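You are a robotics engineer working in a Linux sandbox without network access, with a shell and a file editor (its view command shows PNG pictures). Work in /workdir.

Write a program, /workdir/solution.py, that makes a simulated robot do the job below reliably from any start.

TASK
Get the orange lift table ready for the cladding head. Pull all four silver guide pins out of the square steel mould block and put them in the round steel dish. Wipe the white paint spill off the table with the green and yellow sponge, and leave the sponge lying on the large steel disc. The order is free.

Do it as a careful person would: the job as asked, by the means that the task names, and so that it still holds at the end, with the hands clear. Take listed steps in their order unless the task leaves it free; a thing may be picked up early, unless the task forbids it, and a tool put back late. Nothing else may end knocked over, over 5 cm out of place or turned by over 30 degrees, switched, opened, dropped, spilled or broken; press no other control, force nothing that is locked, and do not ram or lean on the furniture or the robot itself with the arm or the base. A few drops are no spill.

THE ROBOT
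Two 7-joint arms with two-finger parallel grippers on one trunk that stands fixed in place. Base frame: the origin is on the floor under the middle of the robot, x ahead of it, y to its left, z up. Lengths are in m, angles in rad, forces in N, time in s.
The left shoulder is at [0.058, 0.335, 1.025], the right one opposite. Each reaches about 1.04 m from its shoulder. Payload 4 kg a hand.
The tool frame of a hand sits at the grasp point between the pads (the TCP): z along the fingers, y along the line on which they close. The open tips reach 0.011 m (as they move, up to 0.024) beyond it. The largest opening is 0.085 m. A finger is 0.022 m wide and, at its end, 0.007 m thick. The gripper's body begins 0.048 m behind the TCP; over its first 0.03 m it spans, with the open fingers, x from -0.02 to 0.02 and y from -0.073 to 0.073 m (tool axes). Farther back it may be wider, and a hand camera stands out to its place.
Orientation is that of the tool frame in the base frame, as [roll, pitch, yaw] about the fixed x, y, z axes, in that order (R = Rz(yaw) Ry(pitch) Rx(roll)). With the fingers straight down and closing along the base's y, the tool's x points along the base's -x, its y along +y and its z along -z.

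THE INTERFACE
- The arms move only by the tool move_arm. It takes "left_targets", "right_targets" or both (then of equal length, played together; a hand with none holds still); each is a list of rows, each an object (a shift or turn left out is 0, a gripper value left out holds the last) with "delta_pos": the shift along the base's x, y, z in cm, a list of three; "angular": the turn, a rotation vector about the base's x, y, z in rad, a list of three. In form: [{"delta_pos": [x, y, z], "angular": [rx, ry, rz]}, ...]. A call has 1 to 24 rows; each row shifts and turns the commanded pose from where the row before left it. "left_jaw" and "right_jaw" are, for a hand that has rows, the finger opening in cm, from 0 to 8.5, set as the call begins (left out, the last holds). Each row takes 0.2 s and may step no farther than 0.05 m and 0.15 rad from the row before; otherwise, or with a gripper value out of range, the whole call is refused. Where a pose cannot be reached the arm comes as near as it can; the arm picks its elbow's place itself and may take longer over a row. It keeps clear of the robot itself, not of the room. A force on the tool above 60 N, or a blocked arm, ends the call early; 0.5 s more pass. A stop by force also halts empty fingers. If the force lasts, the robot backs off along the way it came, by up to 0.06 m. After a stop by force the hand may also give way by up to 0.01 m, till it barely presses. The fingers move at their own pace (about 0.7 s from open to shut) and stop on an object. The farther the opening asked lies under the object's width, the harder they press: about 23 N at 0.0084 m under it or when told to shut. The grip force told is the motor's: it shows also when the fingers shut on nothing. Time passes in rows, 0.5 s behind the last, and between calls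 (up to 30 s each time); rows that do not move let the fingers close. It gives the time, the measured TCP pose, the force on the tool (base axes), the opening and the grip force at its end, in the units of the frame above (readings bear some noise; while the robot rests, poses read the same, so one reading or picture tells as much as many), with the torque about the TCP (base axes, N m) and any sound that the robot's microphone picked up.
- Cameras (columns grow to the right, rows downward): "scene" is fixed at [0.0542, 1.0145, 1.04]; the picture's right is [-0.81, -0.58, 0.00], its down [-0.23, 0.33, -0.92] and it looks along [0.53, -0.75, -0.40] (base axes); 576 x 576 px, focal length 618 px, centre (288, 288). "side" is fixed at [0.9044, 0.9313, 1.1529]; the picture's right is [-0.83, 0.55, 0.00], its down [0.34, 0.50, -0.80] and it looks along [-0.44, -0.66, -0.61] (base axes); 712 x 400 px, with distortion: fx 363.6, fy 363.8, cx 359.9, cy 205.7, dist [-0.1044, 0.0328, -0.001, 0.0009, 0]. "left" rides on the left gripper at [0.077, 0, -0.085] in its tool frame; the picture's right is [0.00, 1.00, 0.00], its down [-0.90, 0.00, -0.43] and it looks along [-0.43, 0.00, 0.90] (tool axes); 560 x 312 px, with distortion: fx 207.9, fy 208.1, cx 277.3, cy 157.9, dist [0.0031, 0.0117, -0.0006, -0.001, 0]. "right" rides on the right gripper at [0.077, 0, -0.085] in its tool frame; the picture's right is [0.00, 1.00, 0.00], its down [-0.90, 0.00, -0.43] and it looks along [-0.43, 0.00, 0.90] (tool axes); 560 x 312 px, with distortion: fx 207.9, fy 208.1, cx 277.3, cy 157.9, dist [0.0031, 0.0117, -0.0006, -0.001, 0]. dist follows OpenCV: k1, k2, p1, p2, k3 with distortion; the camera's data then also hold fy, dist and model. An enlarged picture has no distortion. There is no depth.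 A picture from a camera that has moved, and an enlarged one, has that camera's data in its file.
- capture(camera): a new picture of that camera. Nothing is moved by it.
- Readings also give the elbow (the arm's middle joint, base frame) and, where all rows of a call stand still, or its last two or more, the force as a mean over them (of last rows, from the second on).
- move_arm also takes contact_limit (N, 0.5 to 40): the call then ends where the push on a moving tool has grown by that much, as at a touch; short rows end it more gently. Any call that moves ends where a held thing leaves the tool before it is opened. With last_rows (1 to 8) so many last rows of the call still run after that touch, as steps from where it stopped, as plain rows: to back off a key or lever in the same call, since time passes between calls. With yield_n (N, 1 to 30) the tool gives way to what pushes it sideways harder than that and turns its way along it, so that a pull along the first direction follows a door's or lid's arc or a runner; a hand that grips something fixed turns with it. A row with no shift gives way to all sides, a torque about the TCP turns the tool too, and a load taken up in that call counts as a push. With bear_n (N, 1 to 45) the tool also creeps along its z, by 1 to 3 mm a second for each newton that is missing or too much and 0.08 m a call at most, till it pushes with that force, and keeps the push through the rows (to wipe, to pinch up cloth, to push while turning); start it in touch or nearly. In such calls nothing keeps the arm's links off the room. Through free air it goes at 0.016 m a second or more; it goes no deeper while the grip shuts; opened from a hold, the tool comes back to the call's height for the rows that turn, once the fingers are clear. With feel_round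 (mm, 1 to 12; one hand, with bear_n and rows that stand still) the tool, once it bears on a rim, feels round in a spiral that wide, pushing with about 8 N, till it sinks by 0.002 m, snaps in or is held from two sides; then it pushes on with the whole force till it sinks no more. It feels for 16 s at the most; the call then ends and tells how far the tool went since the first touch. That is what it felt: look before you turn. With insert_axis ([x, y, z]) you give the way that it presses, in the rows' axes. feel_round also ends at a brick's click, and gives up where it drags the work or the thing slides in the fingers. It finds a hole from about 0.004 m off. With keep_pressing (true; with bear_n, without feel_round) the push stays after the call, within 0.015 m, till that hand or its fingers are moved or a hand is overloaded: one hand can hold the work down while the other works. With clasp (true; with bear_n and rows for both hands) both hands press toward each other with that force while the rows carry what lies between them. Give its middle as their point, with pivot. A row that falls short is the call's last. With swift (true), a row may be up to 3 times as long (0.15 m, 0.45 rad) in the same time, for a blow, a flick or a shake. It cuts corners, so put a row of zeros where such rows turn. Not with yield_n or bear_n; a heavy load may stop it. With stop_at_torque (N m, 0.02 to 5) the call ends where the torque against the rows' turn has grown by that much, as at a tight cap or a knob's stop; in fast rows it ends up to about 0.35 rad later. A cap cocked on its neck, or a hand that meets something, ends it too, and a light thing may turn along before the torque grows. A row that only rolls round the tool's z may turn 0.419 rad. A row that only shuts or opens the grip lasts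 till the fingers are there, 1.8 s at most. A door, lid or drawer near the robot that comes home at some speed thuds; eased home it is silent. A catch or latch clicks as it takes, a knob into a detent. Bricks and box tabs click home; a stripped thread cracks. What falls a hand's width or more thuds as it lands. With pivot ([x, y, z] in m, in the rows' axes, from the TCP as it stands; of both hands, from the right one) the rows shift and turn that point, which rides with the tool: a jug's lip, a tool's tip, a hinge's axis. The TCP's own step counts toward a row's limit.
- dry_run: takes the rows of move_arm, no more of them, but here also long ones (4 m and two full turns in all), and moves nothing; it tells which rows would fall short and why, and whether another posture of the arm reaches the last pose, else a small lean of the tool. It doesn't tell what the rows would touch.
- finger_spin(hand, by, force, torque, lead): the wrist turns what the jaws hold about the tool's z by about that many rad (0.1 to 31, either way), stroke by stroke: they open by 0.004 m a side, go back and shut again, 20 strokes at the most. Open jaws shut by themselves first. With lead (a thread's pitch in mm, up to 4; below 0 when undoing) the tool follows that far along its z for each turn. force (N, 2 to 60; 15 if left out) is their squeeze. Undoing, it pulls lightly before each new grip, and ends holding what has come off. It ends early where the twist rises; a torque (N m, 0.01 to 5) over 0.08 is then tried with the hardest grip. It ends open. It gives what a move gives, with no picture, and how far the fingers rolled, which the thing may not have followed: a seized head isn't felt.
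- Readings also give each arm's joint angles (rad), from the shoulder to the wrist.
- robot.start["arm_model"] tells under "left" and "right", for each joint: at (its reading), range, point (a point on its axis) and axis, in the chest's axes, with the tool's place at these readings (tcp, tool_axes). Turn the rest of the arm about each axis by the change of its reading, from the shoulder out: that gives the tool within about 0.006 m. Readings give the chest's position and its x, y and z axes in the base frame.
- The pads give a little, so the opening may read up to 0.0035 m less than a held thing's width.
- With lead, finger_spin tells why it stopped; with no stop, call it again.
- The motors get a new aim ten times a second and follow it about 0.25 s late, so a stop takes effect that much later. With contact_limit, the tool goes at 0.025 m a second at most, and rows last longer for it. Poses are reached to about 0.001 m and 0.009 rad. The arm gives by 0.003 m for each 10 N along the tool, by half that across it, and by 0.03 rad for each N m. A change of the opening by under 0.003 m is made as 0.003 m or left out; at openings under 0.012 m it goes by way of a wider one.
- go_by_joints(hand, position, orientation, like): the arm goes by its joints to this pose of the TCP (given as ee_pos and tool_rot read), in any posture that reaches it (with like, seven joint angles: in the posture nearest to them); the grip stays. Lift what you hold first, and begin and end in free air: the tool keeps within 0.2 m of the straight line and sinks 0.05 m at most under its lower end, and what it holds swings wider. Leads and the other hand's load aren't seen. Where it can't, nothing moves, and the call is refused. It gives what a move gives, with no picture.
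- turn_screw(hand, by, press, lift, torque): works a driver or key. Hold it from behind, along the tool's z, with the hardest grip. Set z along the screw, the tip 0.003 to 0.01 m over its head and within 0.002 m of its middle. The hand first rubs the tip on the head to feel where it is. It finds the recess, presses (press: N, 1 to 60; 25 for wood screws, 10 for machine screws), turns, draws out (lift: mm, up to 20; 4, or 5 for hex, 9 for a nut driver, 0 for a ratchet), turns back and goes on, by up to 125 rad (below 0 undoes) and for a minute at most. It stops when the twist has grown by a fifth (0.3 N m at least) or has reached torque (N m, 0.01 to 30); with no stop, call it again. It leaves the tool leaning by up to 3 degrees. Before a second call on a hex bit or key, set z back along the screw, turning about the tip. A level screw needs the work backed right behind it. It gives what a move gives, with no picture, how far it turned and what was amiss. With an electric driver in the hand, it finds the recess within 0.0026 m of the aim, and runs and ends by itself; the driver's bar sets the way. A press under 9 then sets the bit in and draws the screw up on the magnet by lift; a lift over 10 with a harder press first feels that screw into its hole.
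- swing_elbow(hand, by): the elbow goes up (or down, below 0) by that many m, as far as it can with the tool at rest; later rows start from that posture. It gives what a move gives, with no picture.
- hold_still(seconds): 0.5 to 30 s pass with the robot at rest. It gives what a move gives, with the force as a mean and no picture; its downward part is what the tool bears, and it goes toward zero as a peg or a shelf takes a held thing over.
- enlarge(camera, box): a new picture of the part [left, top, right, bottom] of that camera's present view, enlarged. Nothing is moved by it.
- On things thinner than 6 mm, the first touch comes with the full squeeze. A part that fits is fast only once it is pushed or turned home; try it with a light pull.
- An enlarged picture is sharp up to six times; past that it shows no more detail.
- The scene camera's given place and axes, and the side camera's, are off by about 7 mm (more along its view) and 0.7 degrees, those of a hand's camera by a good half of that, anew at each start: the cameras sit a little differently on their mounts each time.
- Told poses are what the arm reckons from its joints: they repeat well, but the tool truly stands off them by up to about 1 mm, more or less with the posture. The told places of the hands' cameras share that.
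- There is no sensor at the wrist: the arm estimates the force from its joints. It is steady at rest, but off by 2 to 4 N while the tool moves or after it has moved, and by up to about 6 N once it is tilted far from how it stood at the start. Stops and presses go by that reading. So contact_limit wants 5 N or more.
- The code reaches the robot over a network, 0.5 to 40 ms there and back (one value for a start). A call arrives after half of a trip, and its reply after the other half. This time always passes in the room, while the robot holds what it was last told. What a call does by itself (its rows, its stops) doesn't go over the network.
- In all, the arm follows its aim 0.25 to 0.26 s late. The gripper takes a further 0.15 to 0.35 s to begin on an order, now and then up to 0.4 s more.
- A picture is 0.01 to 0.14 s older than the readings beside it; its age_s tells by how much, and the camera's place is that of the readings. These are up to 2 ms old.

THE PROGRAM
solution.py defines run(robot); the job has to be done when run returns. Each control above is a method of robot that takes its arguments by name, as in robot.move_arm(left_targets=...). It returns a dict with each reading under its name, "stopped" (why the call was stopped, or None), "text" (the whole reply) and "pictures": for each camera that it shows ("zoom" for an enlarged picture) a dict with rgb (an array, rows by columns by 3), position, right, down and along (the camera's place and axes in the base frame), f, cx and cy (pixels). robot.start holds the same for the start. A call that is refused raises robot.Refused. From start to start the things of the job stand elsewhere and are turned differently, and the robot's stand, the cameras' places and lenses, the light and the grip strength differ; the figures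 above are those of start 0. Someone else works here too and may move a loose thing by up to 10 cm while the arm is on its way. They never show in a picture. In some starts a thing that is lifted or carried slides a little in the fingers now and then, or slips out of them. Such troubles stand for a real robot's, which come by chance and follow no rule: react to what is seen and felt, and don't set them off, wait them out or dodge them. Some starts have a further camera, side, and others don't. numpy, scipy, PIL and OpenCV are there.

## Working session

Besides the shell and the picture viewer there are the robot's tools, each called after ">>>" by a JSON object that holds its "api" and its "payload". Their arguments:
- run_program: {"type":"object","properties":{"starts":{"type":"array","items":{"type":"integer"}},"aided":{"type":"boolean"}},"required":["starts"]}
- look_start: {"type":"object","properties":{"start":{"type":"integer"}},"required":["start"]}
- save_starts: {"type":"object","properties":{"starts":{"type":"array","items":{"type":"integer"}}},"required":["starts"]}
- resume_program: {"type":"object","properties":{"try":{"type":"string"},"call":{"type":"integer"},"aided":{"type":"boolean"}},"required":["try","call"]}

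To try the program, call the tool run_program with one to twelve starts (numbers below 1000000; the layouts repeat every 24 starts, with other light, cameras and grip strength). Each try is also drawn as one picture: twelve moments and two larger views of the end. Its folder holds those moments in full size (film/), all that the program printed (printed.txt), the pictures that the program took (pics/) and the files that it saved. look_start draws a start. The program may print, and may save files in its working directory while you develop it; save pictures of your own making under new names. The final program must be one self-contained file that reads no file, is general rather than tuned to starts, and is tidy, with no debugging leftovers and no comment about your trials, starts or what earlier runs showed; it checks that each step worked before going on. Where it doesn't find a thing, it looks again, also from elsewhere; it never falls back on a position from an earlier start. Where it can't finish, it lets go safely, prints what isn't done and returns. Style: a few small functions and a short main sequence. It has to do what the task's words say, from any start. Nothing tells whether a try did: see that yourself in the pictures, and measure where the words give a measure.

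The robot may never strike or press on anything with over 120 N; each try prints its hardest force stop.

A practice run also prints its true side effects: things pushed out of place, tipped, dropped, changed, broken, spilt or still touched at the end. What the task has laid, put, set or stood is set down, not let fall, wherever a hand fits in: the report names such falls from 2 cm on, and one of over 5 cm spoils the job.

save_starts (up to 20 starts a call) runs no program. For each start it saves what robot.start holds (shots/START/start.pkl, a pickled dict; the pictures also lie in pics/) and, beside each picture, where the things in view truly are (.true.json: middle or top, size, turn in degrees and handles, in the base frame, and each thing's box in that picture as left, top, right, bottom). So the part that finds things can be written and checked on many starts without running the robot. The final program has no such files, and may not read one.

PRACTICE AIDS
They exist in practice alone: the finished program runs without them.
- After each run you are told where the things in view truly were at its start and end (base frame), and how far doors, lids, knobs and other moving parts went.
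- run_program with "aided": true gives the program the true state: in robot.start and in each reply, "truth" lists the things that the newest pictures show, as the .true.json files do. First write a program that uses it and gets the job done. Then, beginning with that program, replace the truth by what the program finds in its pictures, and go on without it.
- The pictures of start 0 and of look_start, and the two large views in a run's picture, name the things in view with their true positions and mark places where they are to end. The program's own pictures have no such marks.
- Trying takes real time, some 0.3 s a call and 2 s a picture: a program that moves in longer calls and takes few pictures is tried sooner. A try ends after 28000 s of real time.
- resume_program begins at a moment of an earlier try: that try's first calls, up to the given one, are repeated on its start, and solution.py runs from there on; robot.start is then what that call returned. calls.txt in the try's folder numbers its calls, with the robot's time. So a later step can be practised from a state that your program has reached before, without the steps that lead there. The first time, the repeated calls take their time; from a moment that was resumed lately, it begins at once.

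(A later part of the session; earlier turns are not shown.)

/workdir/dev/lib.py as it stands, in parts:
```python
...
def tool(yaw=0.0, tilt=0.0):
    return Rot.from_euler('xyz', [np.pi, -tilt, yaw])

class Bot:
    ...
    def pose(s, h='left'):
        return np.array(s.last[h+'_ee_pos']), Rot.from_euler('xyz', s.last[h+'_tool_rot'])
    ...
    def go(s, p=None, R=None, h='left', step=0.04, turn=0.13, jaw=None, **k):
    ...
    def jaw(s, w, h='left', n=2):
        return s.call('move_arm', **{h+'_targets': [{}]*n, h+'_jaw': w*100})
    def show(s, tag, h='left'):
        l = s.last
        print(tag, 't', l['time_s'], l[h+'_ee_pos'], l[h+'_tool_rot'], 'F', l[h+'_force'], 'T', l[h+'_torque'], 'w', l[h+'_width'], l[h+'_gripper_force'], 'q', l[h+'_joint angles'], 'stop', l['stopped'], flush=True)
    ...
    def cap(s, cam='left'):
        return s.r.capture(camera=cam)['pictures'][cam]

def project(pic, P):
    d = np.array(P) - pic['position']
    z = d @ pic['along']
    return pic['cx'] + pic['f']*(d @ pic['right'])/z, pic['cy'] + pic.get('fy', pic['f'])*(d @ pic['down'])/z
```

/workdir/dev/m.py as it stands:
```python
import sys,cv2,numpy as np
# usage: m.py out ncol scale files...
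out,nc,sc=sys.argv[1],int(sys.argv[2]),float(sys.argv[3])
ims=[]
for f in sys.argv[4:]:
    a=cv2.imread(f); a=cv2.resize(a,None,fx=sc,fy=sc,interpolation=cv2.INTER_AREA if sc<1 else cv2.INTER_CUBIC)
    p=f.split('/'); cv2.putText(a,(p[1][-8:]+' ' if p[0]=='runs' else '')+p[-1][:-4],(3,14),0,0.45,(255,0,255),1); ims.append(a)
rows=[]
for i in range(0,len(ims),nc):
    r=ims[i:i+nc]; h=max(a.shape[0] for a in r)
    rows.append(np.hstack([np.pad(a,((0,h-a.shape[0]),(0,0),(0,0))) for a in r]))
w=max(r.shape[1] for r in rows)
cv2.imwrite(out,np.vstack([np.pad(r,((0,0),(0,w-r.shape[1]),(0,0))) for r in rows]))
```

>>> {"api": "run_program", "payload": {"starts": [0], "aided": true}}

```text
start 0: the program ran to its end; ended at 42 s after 31 calls; force stops 0; side effects: sponge is still touched; picture: runs/004_start0/film.png
truly, at the start (base frame, m): guide pin middle [0.571, 0.312, 0.564], turned -135.0 degrees; steel parts dish middle [0.348, 0.144, 0.536], turned -51.0 degrees; guide pin middle [0.466, 0.196, 0.564], turned -135.0 degrees; guide pin middle [0.672, 0.221, 0.564], turned -135.0 degrees; guide pin middle [0.568, 0.105, 0.564], turned -135.0 degrees; sponge middle [0.67, 0.586, 0.531]; large steel disc middle [0.775, 0.359, 0.526], turned -56.0 degrees; mould block middle [0.569, 0.209, 0.54], turned -132.0 degrees; lift table top middle [0.599, 0.256, 0.507], slid to -0.0 (shut -0.16, open 0.16)
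truly, at the end (base frame, m): guide pin middle [0.571, 0.312, 0.564], turned -135.0 degrees; steel parts dish middle [0.348, 0.144, 0.536], turned -51.0 degrees; guide pin middle [0.466, 0.196, 0.564], turned -135.0 degrees; guide pin middle [0.672, 0.221, 0.564], turned -135.0 degrees; guide pin middle [0.568, 0.105, 0.564], turned -135.0 degrees; sponge middle [0.433, 0.373, 0.615]; large steel disc middle [0.775, 0.359, 0.526], turned -56.0 degrees; mould block middle [0.569, 0.209, 0.54], turned -132.0 degrees; lift table top middle [0.599, 0.256, 0.507], slid to -0.0 (shut -0.16, open 0.16); inner lift cross arm middle [0.614, 0.271, 0.322], turned to -0.0 degrees (shut -22.0, open 26.0); outer lift cross arm middle [0.614, 0.271, 0.322], turned to -0.0 degrees (shut -22.0, open 26.0); spatter shield middle [0.428, 0.484, 0.23], turned -135.0 degrees
truly, parts that move: lift table top slides from -160 (shut) to 160 (open) mm: -0 at the start, -0 to -0 on the way, -0 at the end; outer lift cross arm turns from -22 (shut) to 26 (open) degrees: -0 at the start, -0 to -0 on the way, -0 at the end; inner lift cross arm turns from -22 (shut) to 26 (open) degrees: -0 at the start, -0 to -0 on the way, -0 at the end; lowering valve knob turns from 0 (shut) to 90 (open) degrees: 0 at the start, 0 to 0 on the way, 0 at the end; lift pump plunger slides from 0 (shut) to 40 (open) mm: -0 at the start, -0 to -0 on the way, -0 at the end; far outer jack crank turns from 0 (shut) to 1080 (open) degrees: -0 at the start, -0 to -0 on the way, -0 at the end; far inner jack crank turns from 0 (shut) to 1080 (open) degrees: -0 at the start, -0 to -0 on the way, -0 at the end; lift ram rod slides from -80 (shut) to 160 (open) mm: -0 at the start, -0 to -0 on the way, -0 at the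 end
None
front view t 12.2 [0.5497, 0.35, 0.7204] [-3.139, 0.005, -0.93] F [0.2, -0.7, -0.8] T [-0.02, 0.05, -0.06] w 0.0212 0.0 q [-0.45, 1.014, -0.689, 1.688, 0.885, 0.782, 0.255] stop None
over t 16.6 [0.6206, 0.2603, 0.9493] [3.138, -0.199, -0.732] F [0.4, -0.3, -0.7] T [-0.21, -0.14, 0.03] w 0.085 0.0 q [-0.435, 0.754, -0.922, 1.386, 0.552, 1.101, 0.234] stop None
above t 21.5 [0.6685, 0.5862, 0.6499] [-3.138, -0.003, 1.534] F [-0.7, -1.2, -0.8] T [0.09, -0.11, -0.04] w 0.0853 0.0 q [-0.476, 1.306, -0.215, 0.89, 0.258, 0.969, -1.264] stop None
down t 23.3 [0.6703, 0.5858, 0.5474] [-3.136, -0.002, 1.533] F [-0.2, -0.7, 0.1] T [-0.14, -0.02, -0.07] w 0.085 0.2 q [-0.457, 1.508, -0.187, 0.756, 0.246, 0.897, -1.244] stop None
grip t 25.0 [0.6716, 0.5863, 0.5506] [3.14, 0.003, 1.532] F [0.4, -1.7, 2.1] T [0.02, 0.23, -0.17] w 0.0475 6.3 q [-0.463, 1.501, -0.194, 0.761, 0.243, 0.895, -1.237] stop None
lift t 26.3 [0.6689, 0.5858, 0.6052] [-3.142, 0.005, 1.534] F [0.2, -0.1, 0.0] T [-0.05, 0.01, -0.03] w 0.0472 5.5 q [-0.469, 1.386, -0.19, 0.85, 0.23, 0.923, -1.241] stop None
over spill t 28.2 [0.5381, 0.4891, 0.6281] [-3.138, -0.005, 0.841] F [0.7, 0.1, 0.3] T [-0.17, 0.19, -0.14] w 0.0472 5.0 q [-0.471, 1.105, -0.244, 1.621, 0.503, 0.478, -0.935] stop None
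near t 29.1 [0.5527, 0.5047, 0.5583] [-3.138, 0.0, 0.843] F [-0.2, -0.7, 0.4] T [-0.04, -0.01, 0.02] w 0.0472 4.6 q [-0.471, 1.272, -0.218, 1.478, 0.504, 0.45, -0.899] stop None
touch t 30.9 [0.5534, 0.504, 0.5501] [-3.138, -0.002, 0.841] F [-0.3, 0.1, 3.0] T [-0.05, -0.01, -0.01] w 0.0475 5.9 q [-0.464, 1.29, -0.211, 1.468, 0.503, 0.44, -0.897] stop stopped in row 6 (left hand): the force on the tool changed by as much as was asked; the commanded pose now lies on the row's line, as far along as the tool got
stroke t 33.8 [0.4345, 0.3726, 0.5469] [3.14, -0.01, 0.843] F [2.2, 2.0, 4.6] T [-0.09, 0.14, 0.0] w 0.0479 6.2 q [-0.084, 1.216, 0.038, 1.99, 0.387, -0.079, -1.134] stop None
stroke t 36.8 [0.5523, 0.5031, 0.5473] [-3.14, -0.002, 0.841] F [-1.8, -3.0, 6.2] T [0.0, -0.12, -0.01] w 0.0479 6.9 q [-0.45, 1.29, -0.187, 1.473, 0.457, 0.422, -0.866] stop None
stroke t 39.7 [0.4355, 0.3732, 0.5423] [3.14, -0.013, 0.843] F [3.2, 3.7, 8.8] T [-0.07, 0.14, -0.12] w 0.0482 7.5 q [-0.084, 1.23, 0.037, 1.981, 0.337, -0.086, -1.082] stop None
up t 41.7 [0.4326, 0.3708, 0.6371] [-3.14, -0.005, 0.841] F [0.7, 0.1, -0.6] T [-0.15, 0.01, -0.05] w 0.0472 4.6 q [-0.129, 0.979, -0.026, 2.082, 0.326, 0.082, -1.052] stop None
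```

```bash
cd /workdir && P=runs/004_start0/pics; ls $P/*.png | tr '\n' ' '; Z=($(ls $P/*zoom.png)); L=($(ls $P/*left.png)); python3 dev/m.py dev/a.png 2 1 ${Z[0]} ${Z[1]}; cat ${Z[0]%png}json ${Z[1]%png}json;  python3 dev/m.py dev/b.png 3 0.75 ${Z[@]:2} ${L[@]:1}; head -3 runs/004_start0/printed.txt
```

```text
runs/004_start0/pics/000_left.png runs/004_start0/pics/000_right.png runs/004_start0/pics/000_scene.png runs/004_start0/pics/000_side.png runs/004_start0/pics/005_zoom.png runs/004_start0/pics/009_zoom.png runs/004_start0/pics/012_left.png runs/004_start0/pics/015_left.png runs/004_start0/pics/018_zoom.png runs/004_start0/pics/020_left.png runs/004_start0/pics/023_left.png runs/004_start0/pics/026_zoom.png runs/004_start0/pics/029_zoom.png runs/004_start0/pics/031_zoom.png runs/004_start0/pics/034_zoom.png runs/004_start0/pics/036_left.png runs/004_start0/pics/037_zoom.png {"position": [0.0542, 1.0145, 1.04], "right": [-0.8145, -0.5802, 0.0], "down": [-0.2323, 0.326, -0.9164], "along": [0.5317, -0.7464, -0.4003], "f": 1873.1, "cx": 330.4, "cy": 533.6, "age_s": 0.047}{"position": [0.0542, 1.0145, 1.04], "right": [-0.8145, -0.5802, 0.0], "down": [-0.2323, 0.326, -0.9164], "along": [0.5317, -0.7464, -0.4003], "f": 1873.1, "cx": 330.4, "cy": 533.6, "age_s": 0.036}half t 5.0 [0.5495, 0.4003, 0.8508] [-3.136, -0.004, 1.595] F [-0.2, 0.1, 0.8] T [-0.24, -0.02, -0.09] w 0.0853 0.1 q [-0.239, 0.656, -0.152, 1.611, 0.124, 0.888, -1.555] stop None
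side view t 7.3 [0.5501, 0.3499, 0.7194] [3.137, 0.0, 0.646] F [-0.3, -0.5, 0.4] T [-0.01, -0.11, -0.04] w 0.0853 0.0 q [-0.244, 0.908, -0.318, 1.698, 0.44, 0.604, -0.97] stop None
21 t 9.1 [0.5499, 0.35, 0.7192] [3.137, 0.0, 0.646] F [-0.4, -0.4, 0.5] T [-0.03, -0.11, -0.04] w 0.0212 0.0 q [-0.244, 0.908, -0.318, 1.698, 0.44, 0.604, -0.97] stop None
```

View /workdir/dev/a.png

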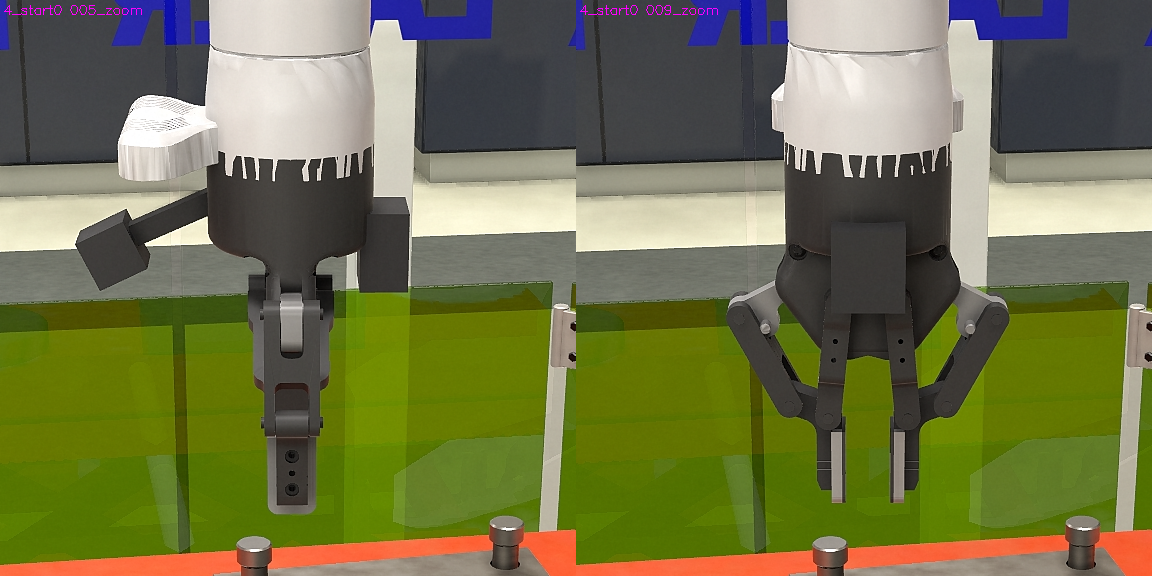

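View /workdir/dev/b.png

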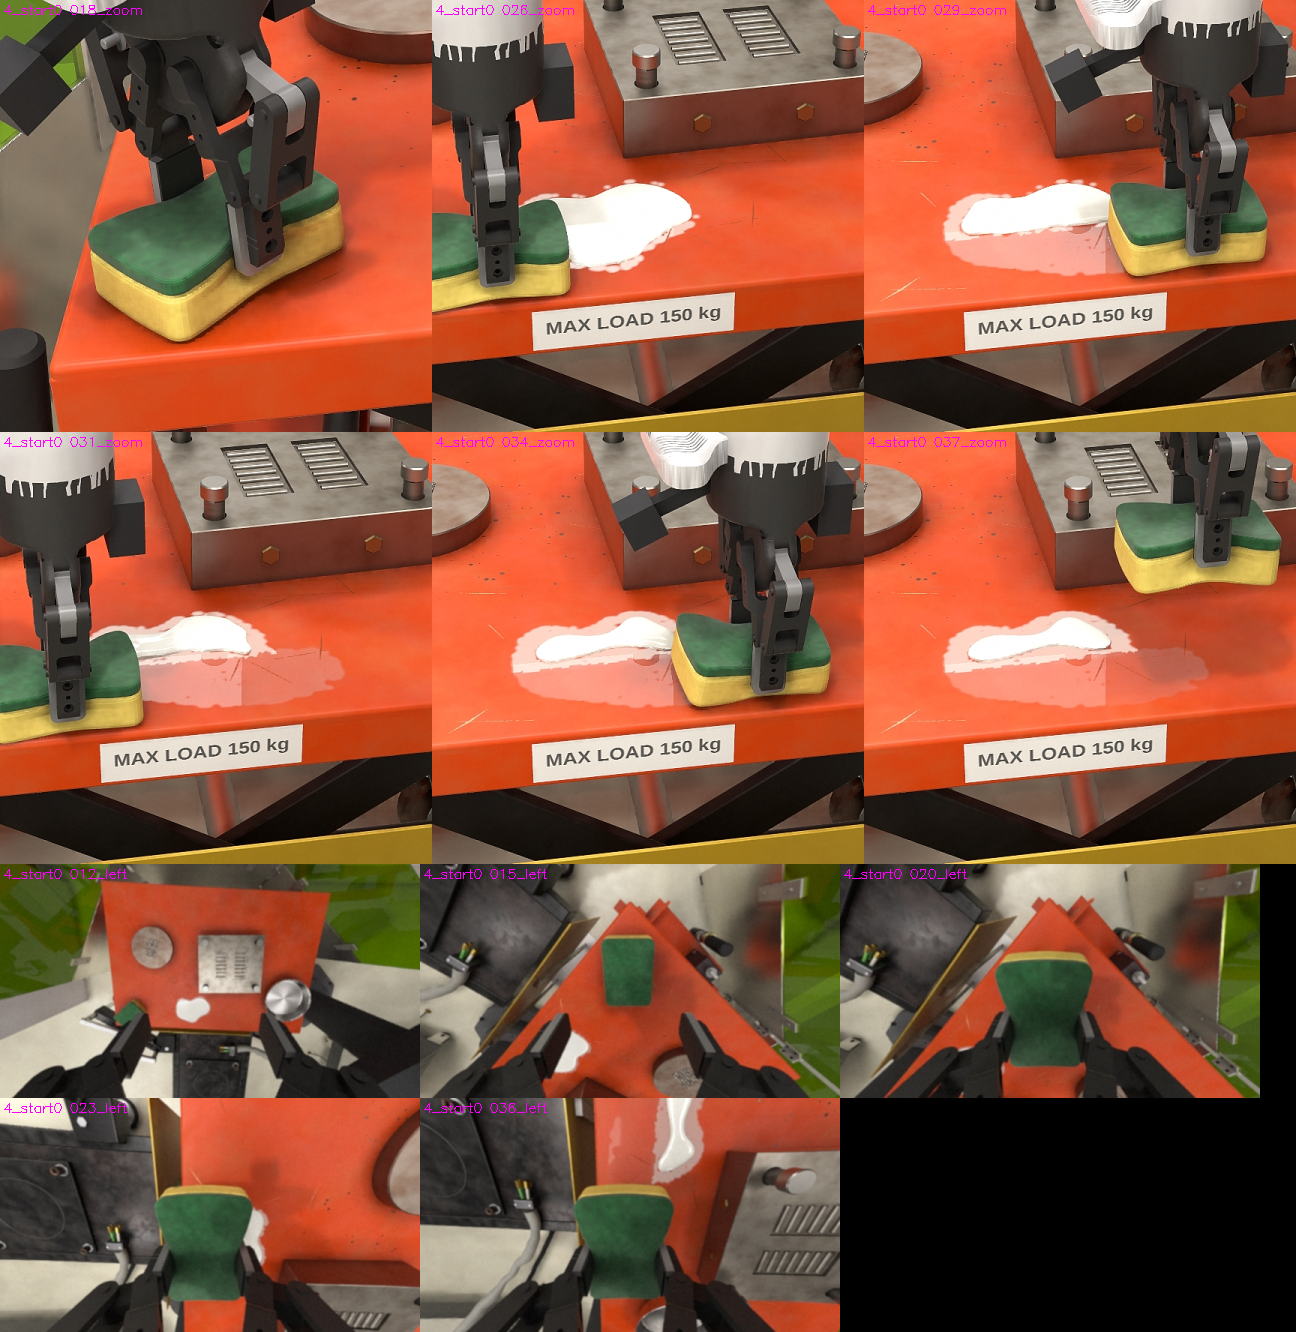

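```bash
cd /workdir && cat >> dev/lib.py <<'E'

def ortho(pic, c, z, half=0.15, res=0.001):
    g = np.arange(-half, half, res)
    X, Y = np.meshgrid(c[0]+g, c[1]-g)
    d = np.stack([X, Y, np.full_like(X, z)], -1) - pic['position']
    w = d @ pic['along']
    u = pic['cx'] + pic['f']*(d @ pic['right'])/w; v = pic['cy'] + pic.get('fy', pic['f'])*(d @ pic['down'])/w
    return cv2.remap(pic['rgb'], u.astype('f4'), v.astype('f4'), cv2.INTER_LINEAR)
E
cat > dev/e3.py <<'E'
def run(robot):
    b = Bot(robot)
    sc = robot.start['pictures']['scene']
    b.go([0.35, -0.2, 0.9], h='right')
    b.go([0.55, 0.4, 0.85], tool(1.6, 0))
    S = np.array([0.67, 0.586, 0.548])
    b.go(S+[0,0,0.1], tool(np.radians(88), 0))
    b.go(S, step=0.02)
    b.jaw(0.04); b.show('grip')
    b.go(S+[0,0,0.06], step=0.02)
    a = np.radians(48); u = np.array([np.cos(a), np.sin(a), 0]); v = np.array([-u[1], u[0], 0])
    C = np.array([0.485, 0.43, 0.548]) - 0.02*v
    n = [0]
    def look():
        b.go(C+[0,0,0.12]-0.12*u, tool(a, 0.3))
        pic = b.cap()
        cv2.imwrite(f'o{n[0]}.png', ortho(pic, C, 0.515)[:, :, ::-1]); n[0] += 1
    look()
    for rnd, f in enumerate((8, 8, 8, 15)):
        s = C + 0.08*u + 0.025*v
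        b.go(s+[0,0,0.02], tool(a, 0))
        b.go(s-[0,0,0.02], step=0.003, contact_limit=6); b.show('touch')
        for d in (-0.16*u, -0.022*v, 0.16*u, -0.022*v, -0.16*u):
            p, R = b.pose()
            b.go(p + d, step=0.015, bear_n=f)
        b.show('wiped')
        p, R = b.pose()
        b.go(p+[0,0,0.05])
        look()
    for k in range(3):
        robot.hold_still(seconds=30)
        look()
E
cat dev/lib.py dev/e3.py > solution.py
```

```text
(no output)
```

>>> {"api": "run_program", "payload": {"starts": [0]}}

```text
start 0: the program ran to its end; ended at 174 s after 57 calls; force stops 0; side effects: sponge is still touched; picture: runs/005_start0/film.png
truly, at the start (base frame, m): guide pin middle [0.571, 0.312, 0.564], turned -135.0 degrees; steel parts dish middle [0.348, 0.144, 0.536], turned -51.0 degrees; guide pin middle [0.466, 0.196, 0.564], turned -135.0 degrees; guide pin middle [0.672, 0.221, 0.564], turned -135.0 degrees; guide pin middle [0.568, 0.105, 0.564], turned -135.0 degrees; sponge middle [0.67, 0.586, 0.531]; large steel disc middle [0.775, 0.359, 0.526], turned -56.0 degrees; mould block middle [0.569, 0.209, 0.54], turned -132.0 degrees; lift table top middle [0.599, 0.256, 0.507], slid to -0.0 (shut -0.16, open 0.16)
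truly, at the end (base frame, m): guide pin middle [0.571, 0.312, 0.564], turned -135.0 degrees; steel parts dish middle [0.348, 0.144, 0.536], turned -51.0 degrees; guide pin middle [0.466, 0.196, 0.564], turned -135.0 degrees; guide pin middle [0.672, 0.221, 0.564], turned -135.0 degrees; guide pin middle [0.568, 0.105, 0.564], turned -135.0 degrees; sponge middle [0.421, 0.331, 0.651]; large steel disc middle [0.775, 0.359, 0.526], turned -56.0 degrees; mould block middle [0.569, 0.209, 0.54], turned -132.0 degrees; lift table top middle [0.599, 0.256, 0.507], slid to -0.0 (shut -0.16, open 0.16); inner lift cross arm middle [0.614, 0.271, 0.322], turned to -0.0 degrees (shut -22.0, open 26.0); outer lift cross arm middle [0.614, 0.271, 0.322], turned to -0.0 degrees (shut -22.0, open 26.0)
truly, parts that move: lift table top slides from -160 (shut) to 160 (open) mm: -0 at the start, -0 to -0 on the way, -0 at the end; lowering valve knob turns from 0 (shut) to 90 (open) degrees: 0 at the start, 0 to 0 on the way, 0 at the end; outer lift cross arm turns from -22 (shut) to 26 (open) degrees: -0 at the start, -0 to -0 on the way, -0 at the end; inner lift cross arm turns from -22 (shut) to 26 (open) degrees: -0 at the start, -0 to -0 on the way, -0 at the end; lift pump plunger slides from 0 (shut) to 40 (open) mm: -0 at the start, -0 to -0 on the way, -0 at the end; far outer jack crank turns from 0 (shut) to 1080 (open) degrees: -0 at the start, -0 to -0 on the way, -0 at the end; far inner jack crank turns from 0 (shut) to 1080 (open) degrees: -0 at the start, -0 to -0 on the way, -0 at the end; lift ram rod slides from -80 (shut) to 160 (open) mm: -0 at the start, -0 to -0 on the way, -0 at the end
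grip t 10.9 [0.6715, 0.5862, 0.5514] [3.131, 0.005, 1.544] F [-1.1, -0.3, 3.4] T [-0.11, -0.17, -0.22] w 0.0428 7.5 q [-0.443, 1.489, -0.124, 0.778, 0.15, 0.874, -1.206] stop None
touch t 19.0 [0.5364, 0.4927, 0.5529] [3.138, 0.003, 0.834] F [-1.0, -0.9, 3.0] T [-0.03, 0.03, -0.13] w 0.0428 7.1 q [-0.494, 1.274, -0.26, 1.546, 0.653, 0.408, -1.03] stop stopped in row 8 (left hand): the force on the tool changed by as much as was asked; the commanded pose now lies on the row's line, as far along as the tool got
wiped t 29.0 [0.465, 0.3459, 0.5459] [3.135, -0.004, 0.836] F [2.8, 2.2, 8.3] T [-0.11, 0.04, -0.07] w 0.0432 8.1 q [-0.054, 1.22, -0.012, 1.895, 0.468, 0.021, -1.255] stop None
touch t 34.9 [0.5357, 0.492, 0.5543] [3.142, -0.009, 0.84] F [-0.7, 0.0, 2.8] T [-0.06, -0.05, -0.1] w 0.0425 7.0 q [-0.463, 1.262, -0.216, 1.564, 0.602, 0.375, -1.011] stop stopped in row 8 (left hand): the force on the tool changed by as much as was asked; the commanded pose now lies on the row's line, as far along as the tool got
wiped t 44.9 [0.464, 0.3459, 0.5462] [3.14, -0.014, 0.838] F [3.8, 3.2, 7.6] T [-0.1, 0.21, 0.08] w 0.0432 7.9 q [-0.031, 1.218, 0.005, 1.904, 0.408, 0.01, -1.213] stop None
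touch t 50.8 [0.5349, 0.4929, 0.5542] [3.141, -0.006, 0.839] F [-0.8, -0.3, 2.5] T [0.03, -0.09, 0.03] w 0.0425 6.6 q [-0.456, 1.258, -0.199, 1.562, 0.55, 0.372, -0.963] stop stopped in row 7 (left hand): the force on the tool changed by as much as was asked; the commanded pose now lies on the row's line, as far along as the tool got
wiped t 60.8 [0.464, 0.3467, 0.5466] [3.14, -0.012, 0.836] F [4.1, 3.3, 8.0] T [-0.1, 0.24, -0.1] w 0.0432 8.1 q [-0.035, 1.218, 0.005, 1.902, 0.36, 0.012, -1.159] stop None
touch t 67.7 [0.5353, 0.4912, 0.5548] [3.138, -0.004, 0.838] F [-0.1, -1.0, 3.3] T [0.06, -0.11, 0.02] w 0.0425 6.4 q [-0.443, 1.255, -0.18, 1.564, 0.496, 0.363, -0.918] stop stopped in row 7 (left hand): the force on the tool changed by as much as was asked; the commanded pose now lies on the row's line, as far along as the tool got
wiped t 77.7 [0.4698, 0.3467, 0.5374] [3.133, -0.019, 0.838] F [7.1, 6.4, 16.8] T [0.05, 0.28, -0.05] w 0.0436 9.0 q [-0.033, 1.241, 0.007, 1.881, 0.3, 0.0, -1.101] stop None
```

```bash
cd /workdir && python3 dev/m.py dev/a.png 4 1.2 runs/005_start0/o?.png
```

```text
(no output)
```

View /workdir/dev/a.png

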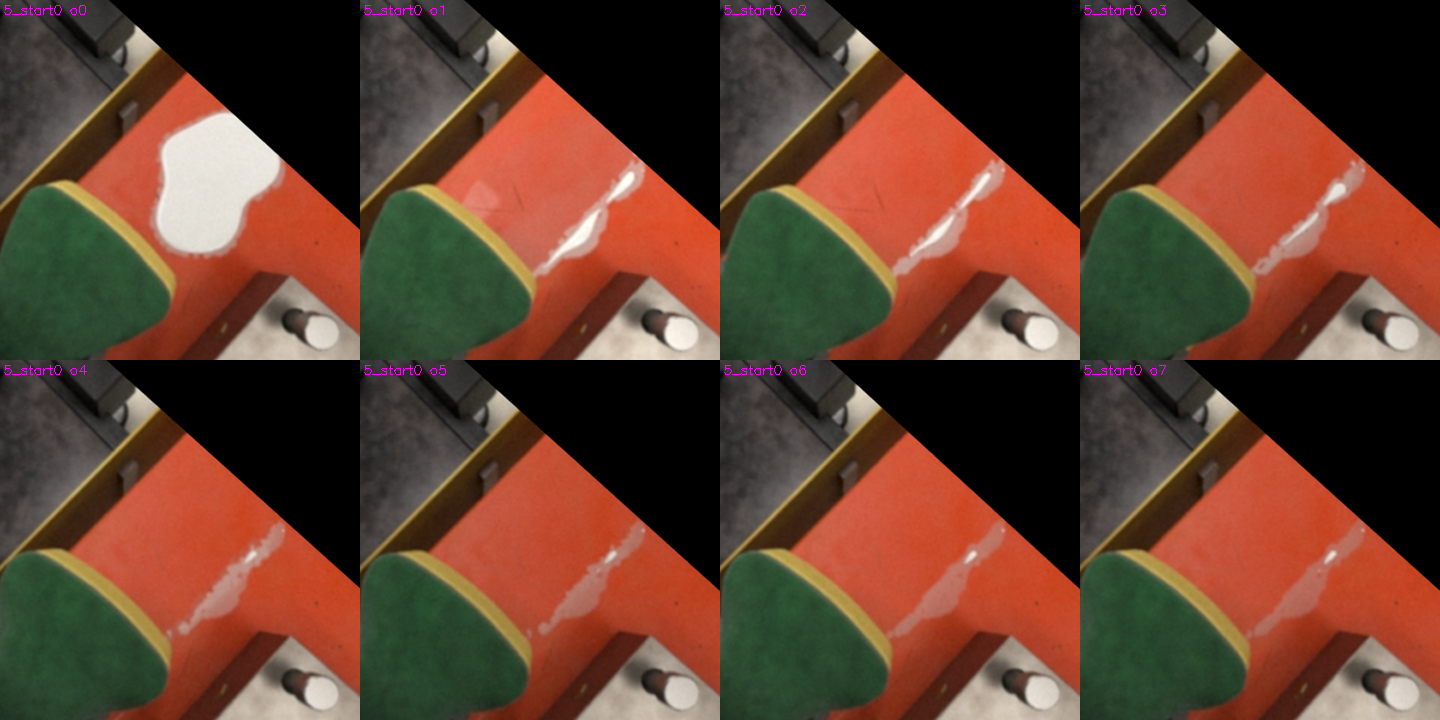

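```bash
cd /workdir && cat > dev/e4.py <<'E'
def run(robot):
    b = Bot(robot)
    T = robot.start['truth']
    get = lambda n: [np.array(t['centre']) for t in T if t['name'] == n]
    p, R = b.pose()
    pic0 = robot.start['pictures']['left']
    mount = R.inv().apply(pic0['position'] - p)
    print('mount', mount, R.inv().apply(pic0['along']), pic0['f'], pic0['rgb'].shape)
    H, W = pic0['rgb'].shape[:2]
    out = []
    def snap(tag, P=None, rad=None, box=None):
        p, R = b.pose()
        if box is None and P is None:
            box = [0, 0, W, H]
        if box is None:
            cam = dict(pic0); Rc = R * b0R.inv()
            cam['position'] = p + R.apply(mount)
            for k in ('right', 'down', 'along'): cam[k] = Rc.apply(pic0[k])
            uv = np.array([project(cam, P + rad*np.array([np.cos(a), np.sin(a), 0])) for a in np.arange(0, 6.3, 0.4)])
            box = [int(max(0, uv[:,0].min())), int(max(0, uv[:,1].min())), int(min(W, uv[:,0].max())), int(min(H, uv[:,1].max()))]
        z = robot.enlarge(camera='left', box=box)['pictures']['zoom']
        out.append(dict(tag=tag, P=P, pic=z, ee=b.last['left_ee_pos'], rot=b.last['left_tool_rot'], w=b.last['left_width'], box=box))
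    b0R = R
    def view(campos, yaw, tilt):
        R = tool(yaw, tilt)
        b.go(np.array(campos) - R.apply(mount), R)
    b.go([0.33, -0.3, 0.92], h='right')
    b.go([0.5, 0.4, 0.9], tool(1.6, 0))
    view([0.58, 0.335, 1.12], 0, 0.25); snap('first')
    view([0.6, 0.256, 1.12], -0.73, 0.22); snap('survey'); snap('survey2', np.array([0.6, 0.256, 0.515]), 0.3)
    B = get('mould block')[0] + [0, 0, 0.025]
    view(B + [0, 0, 0.3], -0.2, 0.25); snap('block', B, 0.16)
    pins = sorted(get('guide pin'), key=lambda p: p[0])
    for P in (pins[0], pins[-1]):
        P = P + [0, 0, 0.029]
        yaw = np.arctan2(P[1]-0.335, P[0]-0.058)
        view(P + [0, 0, 0.16], yaw, 0.52); snap('pin', P, 0.03)
        s = 0.06*np.array([-np.sin(yaw), np.cos(yaw), 0])
        view(P + [0, 0, 0.16] + s, yaw, 0.52); snap('pinL', P, 0.03)
        view(P + [0, 0, 0.16] - s, yaw, 0.52); snap('pinR', P, 0.03)
    for name, dz in (('steel parts dish', 0.021), ('large steel disc', 0.011), ('sponge', 0.016)):
        for P in get(name):
            P = P + [0, 0, dz]
            yaw = np.arctan2(P[1]-0.335, P[0]-0.058)
            view(P + [0, 0, 0.25], yaw, 0.3 if P[0] < 0.7 else 0.6); snap(name, P, 0.11)
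    P = B + [-0.07, 0.2, -0.05]
    view(P + [0, 0, 0.22], 0, 0.25); snap('spill', P, 0.11)
    b.go(P + [0.02, -0.02, 0.09], tool(0.84, 0)); snap('fingers', box=[int(W*0.25), int(H*0.5), int(W*0.75), int(H*0.95)])
    pickle.dump((out, T, mount), open('data.pkl', 'wb'))
E
cat dev/lib.py dev/e4.py > solution.py
```

```text
(no output)
```

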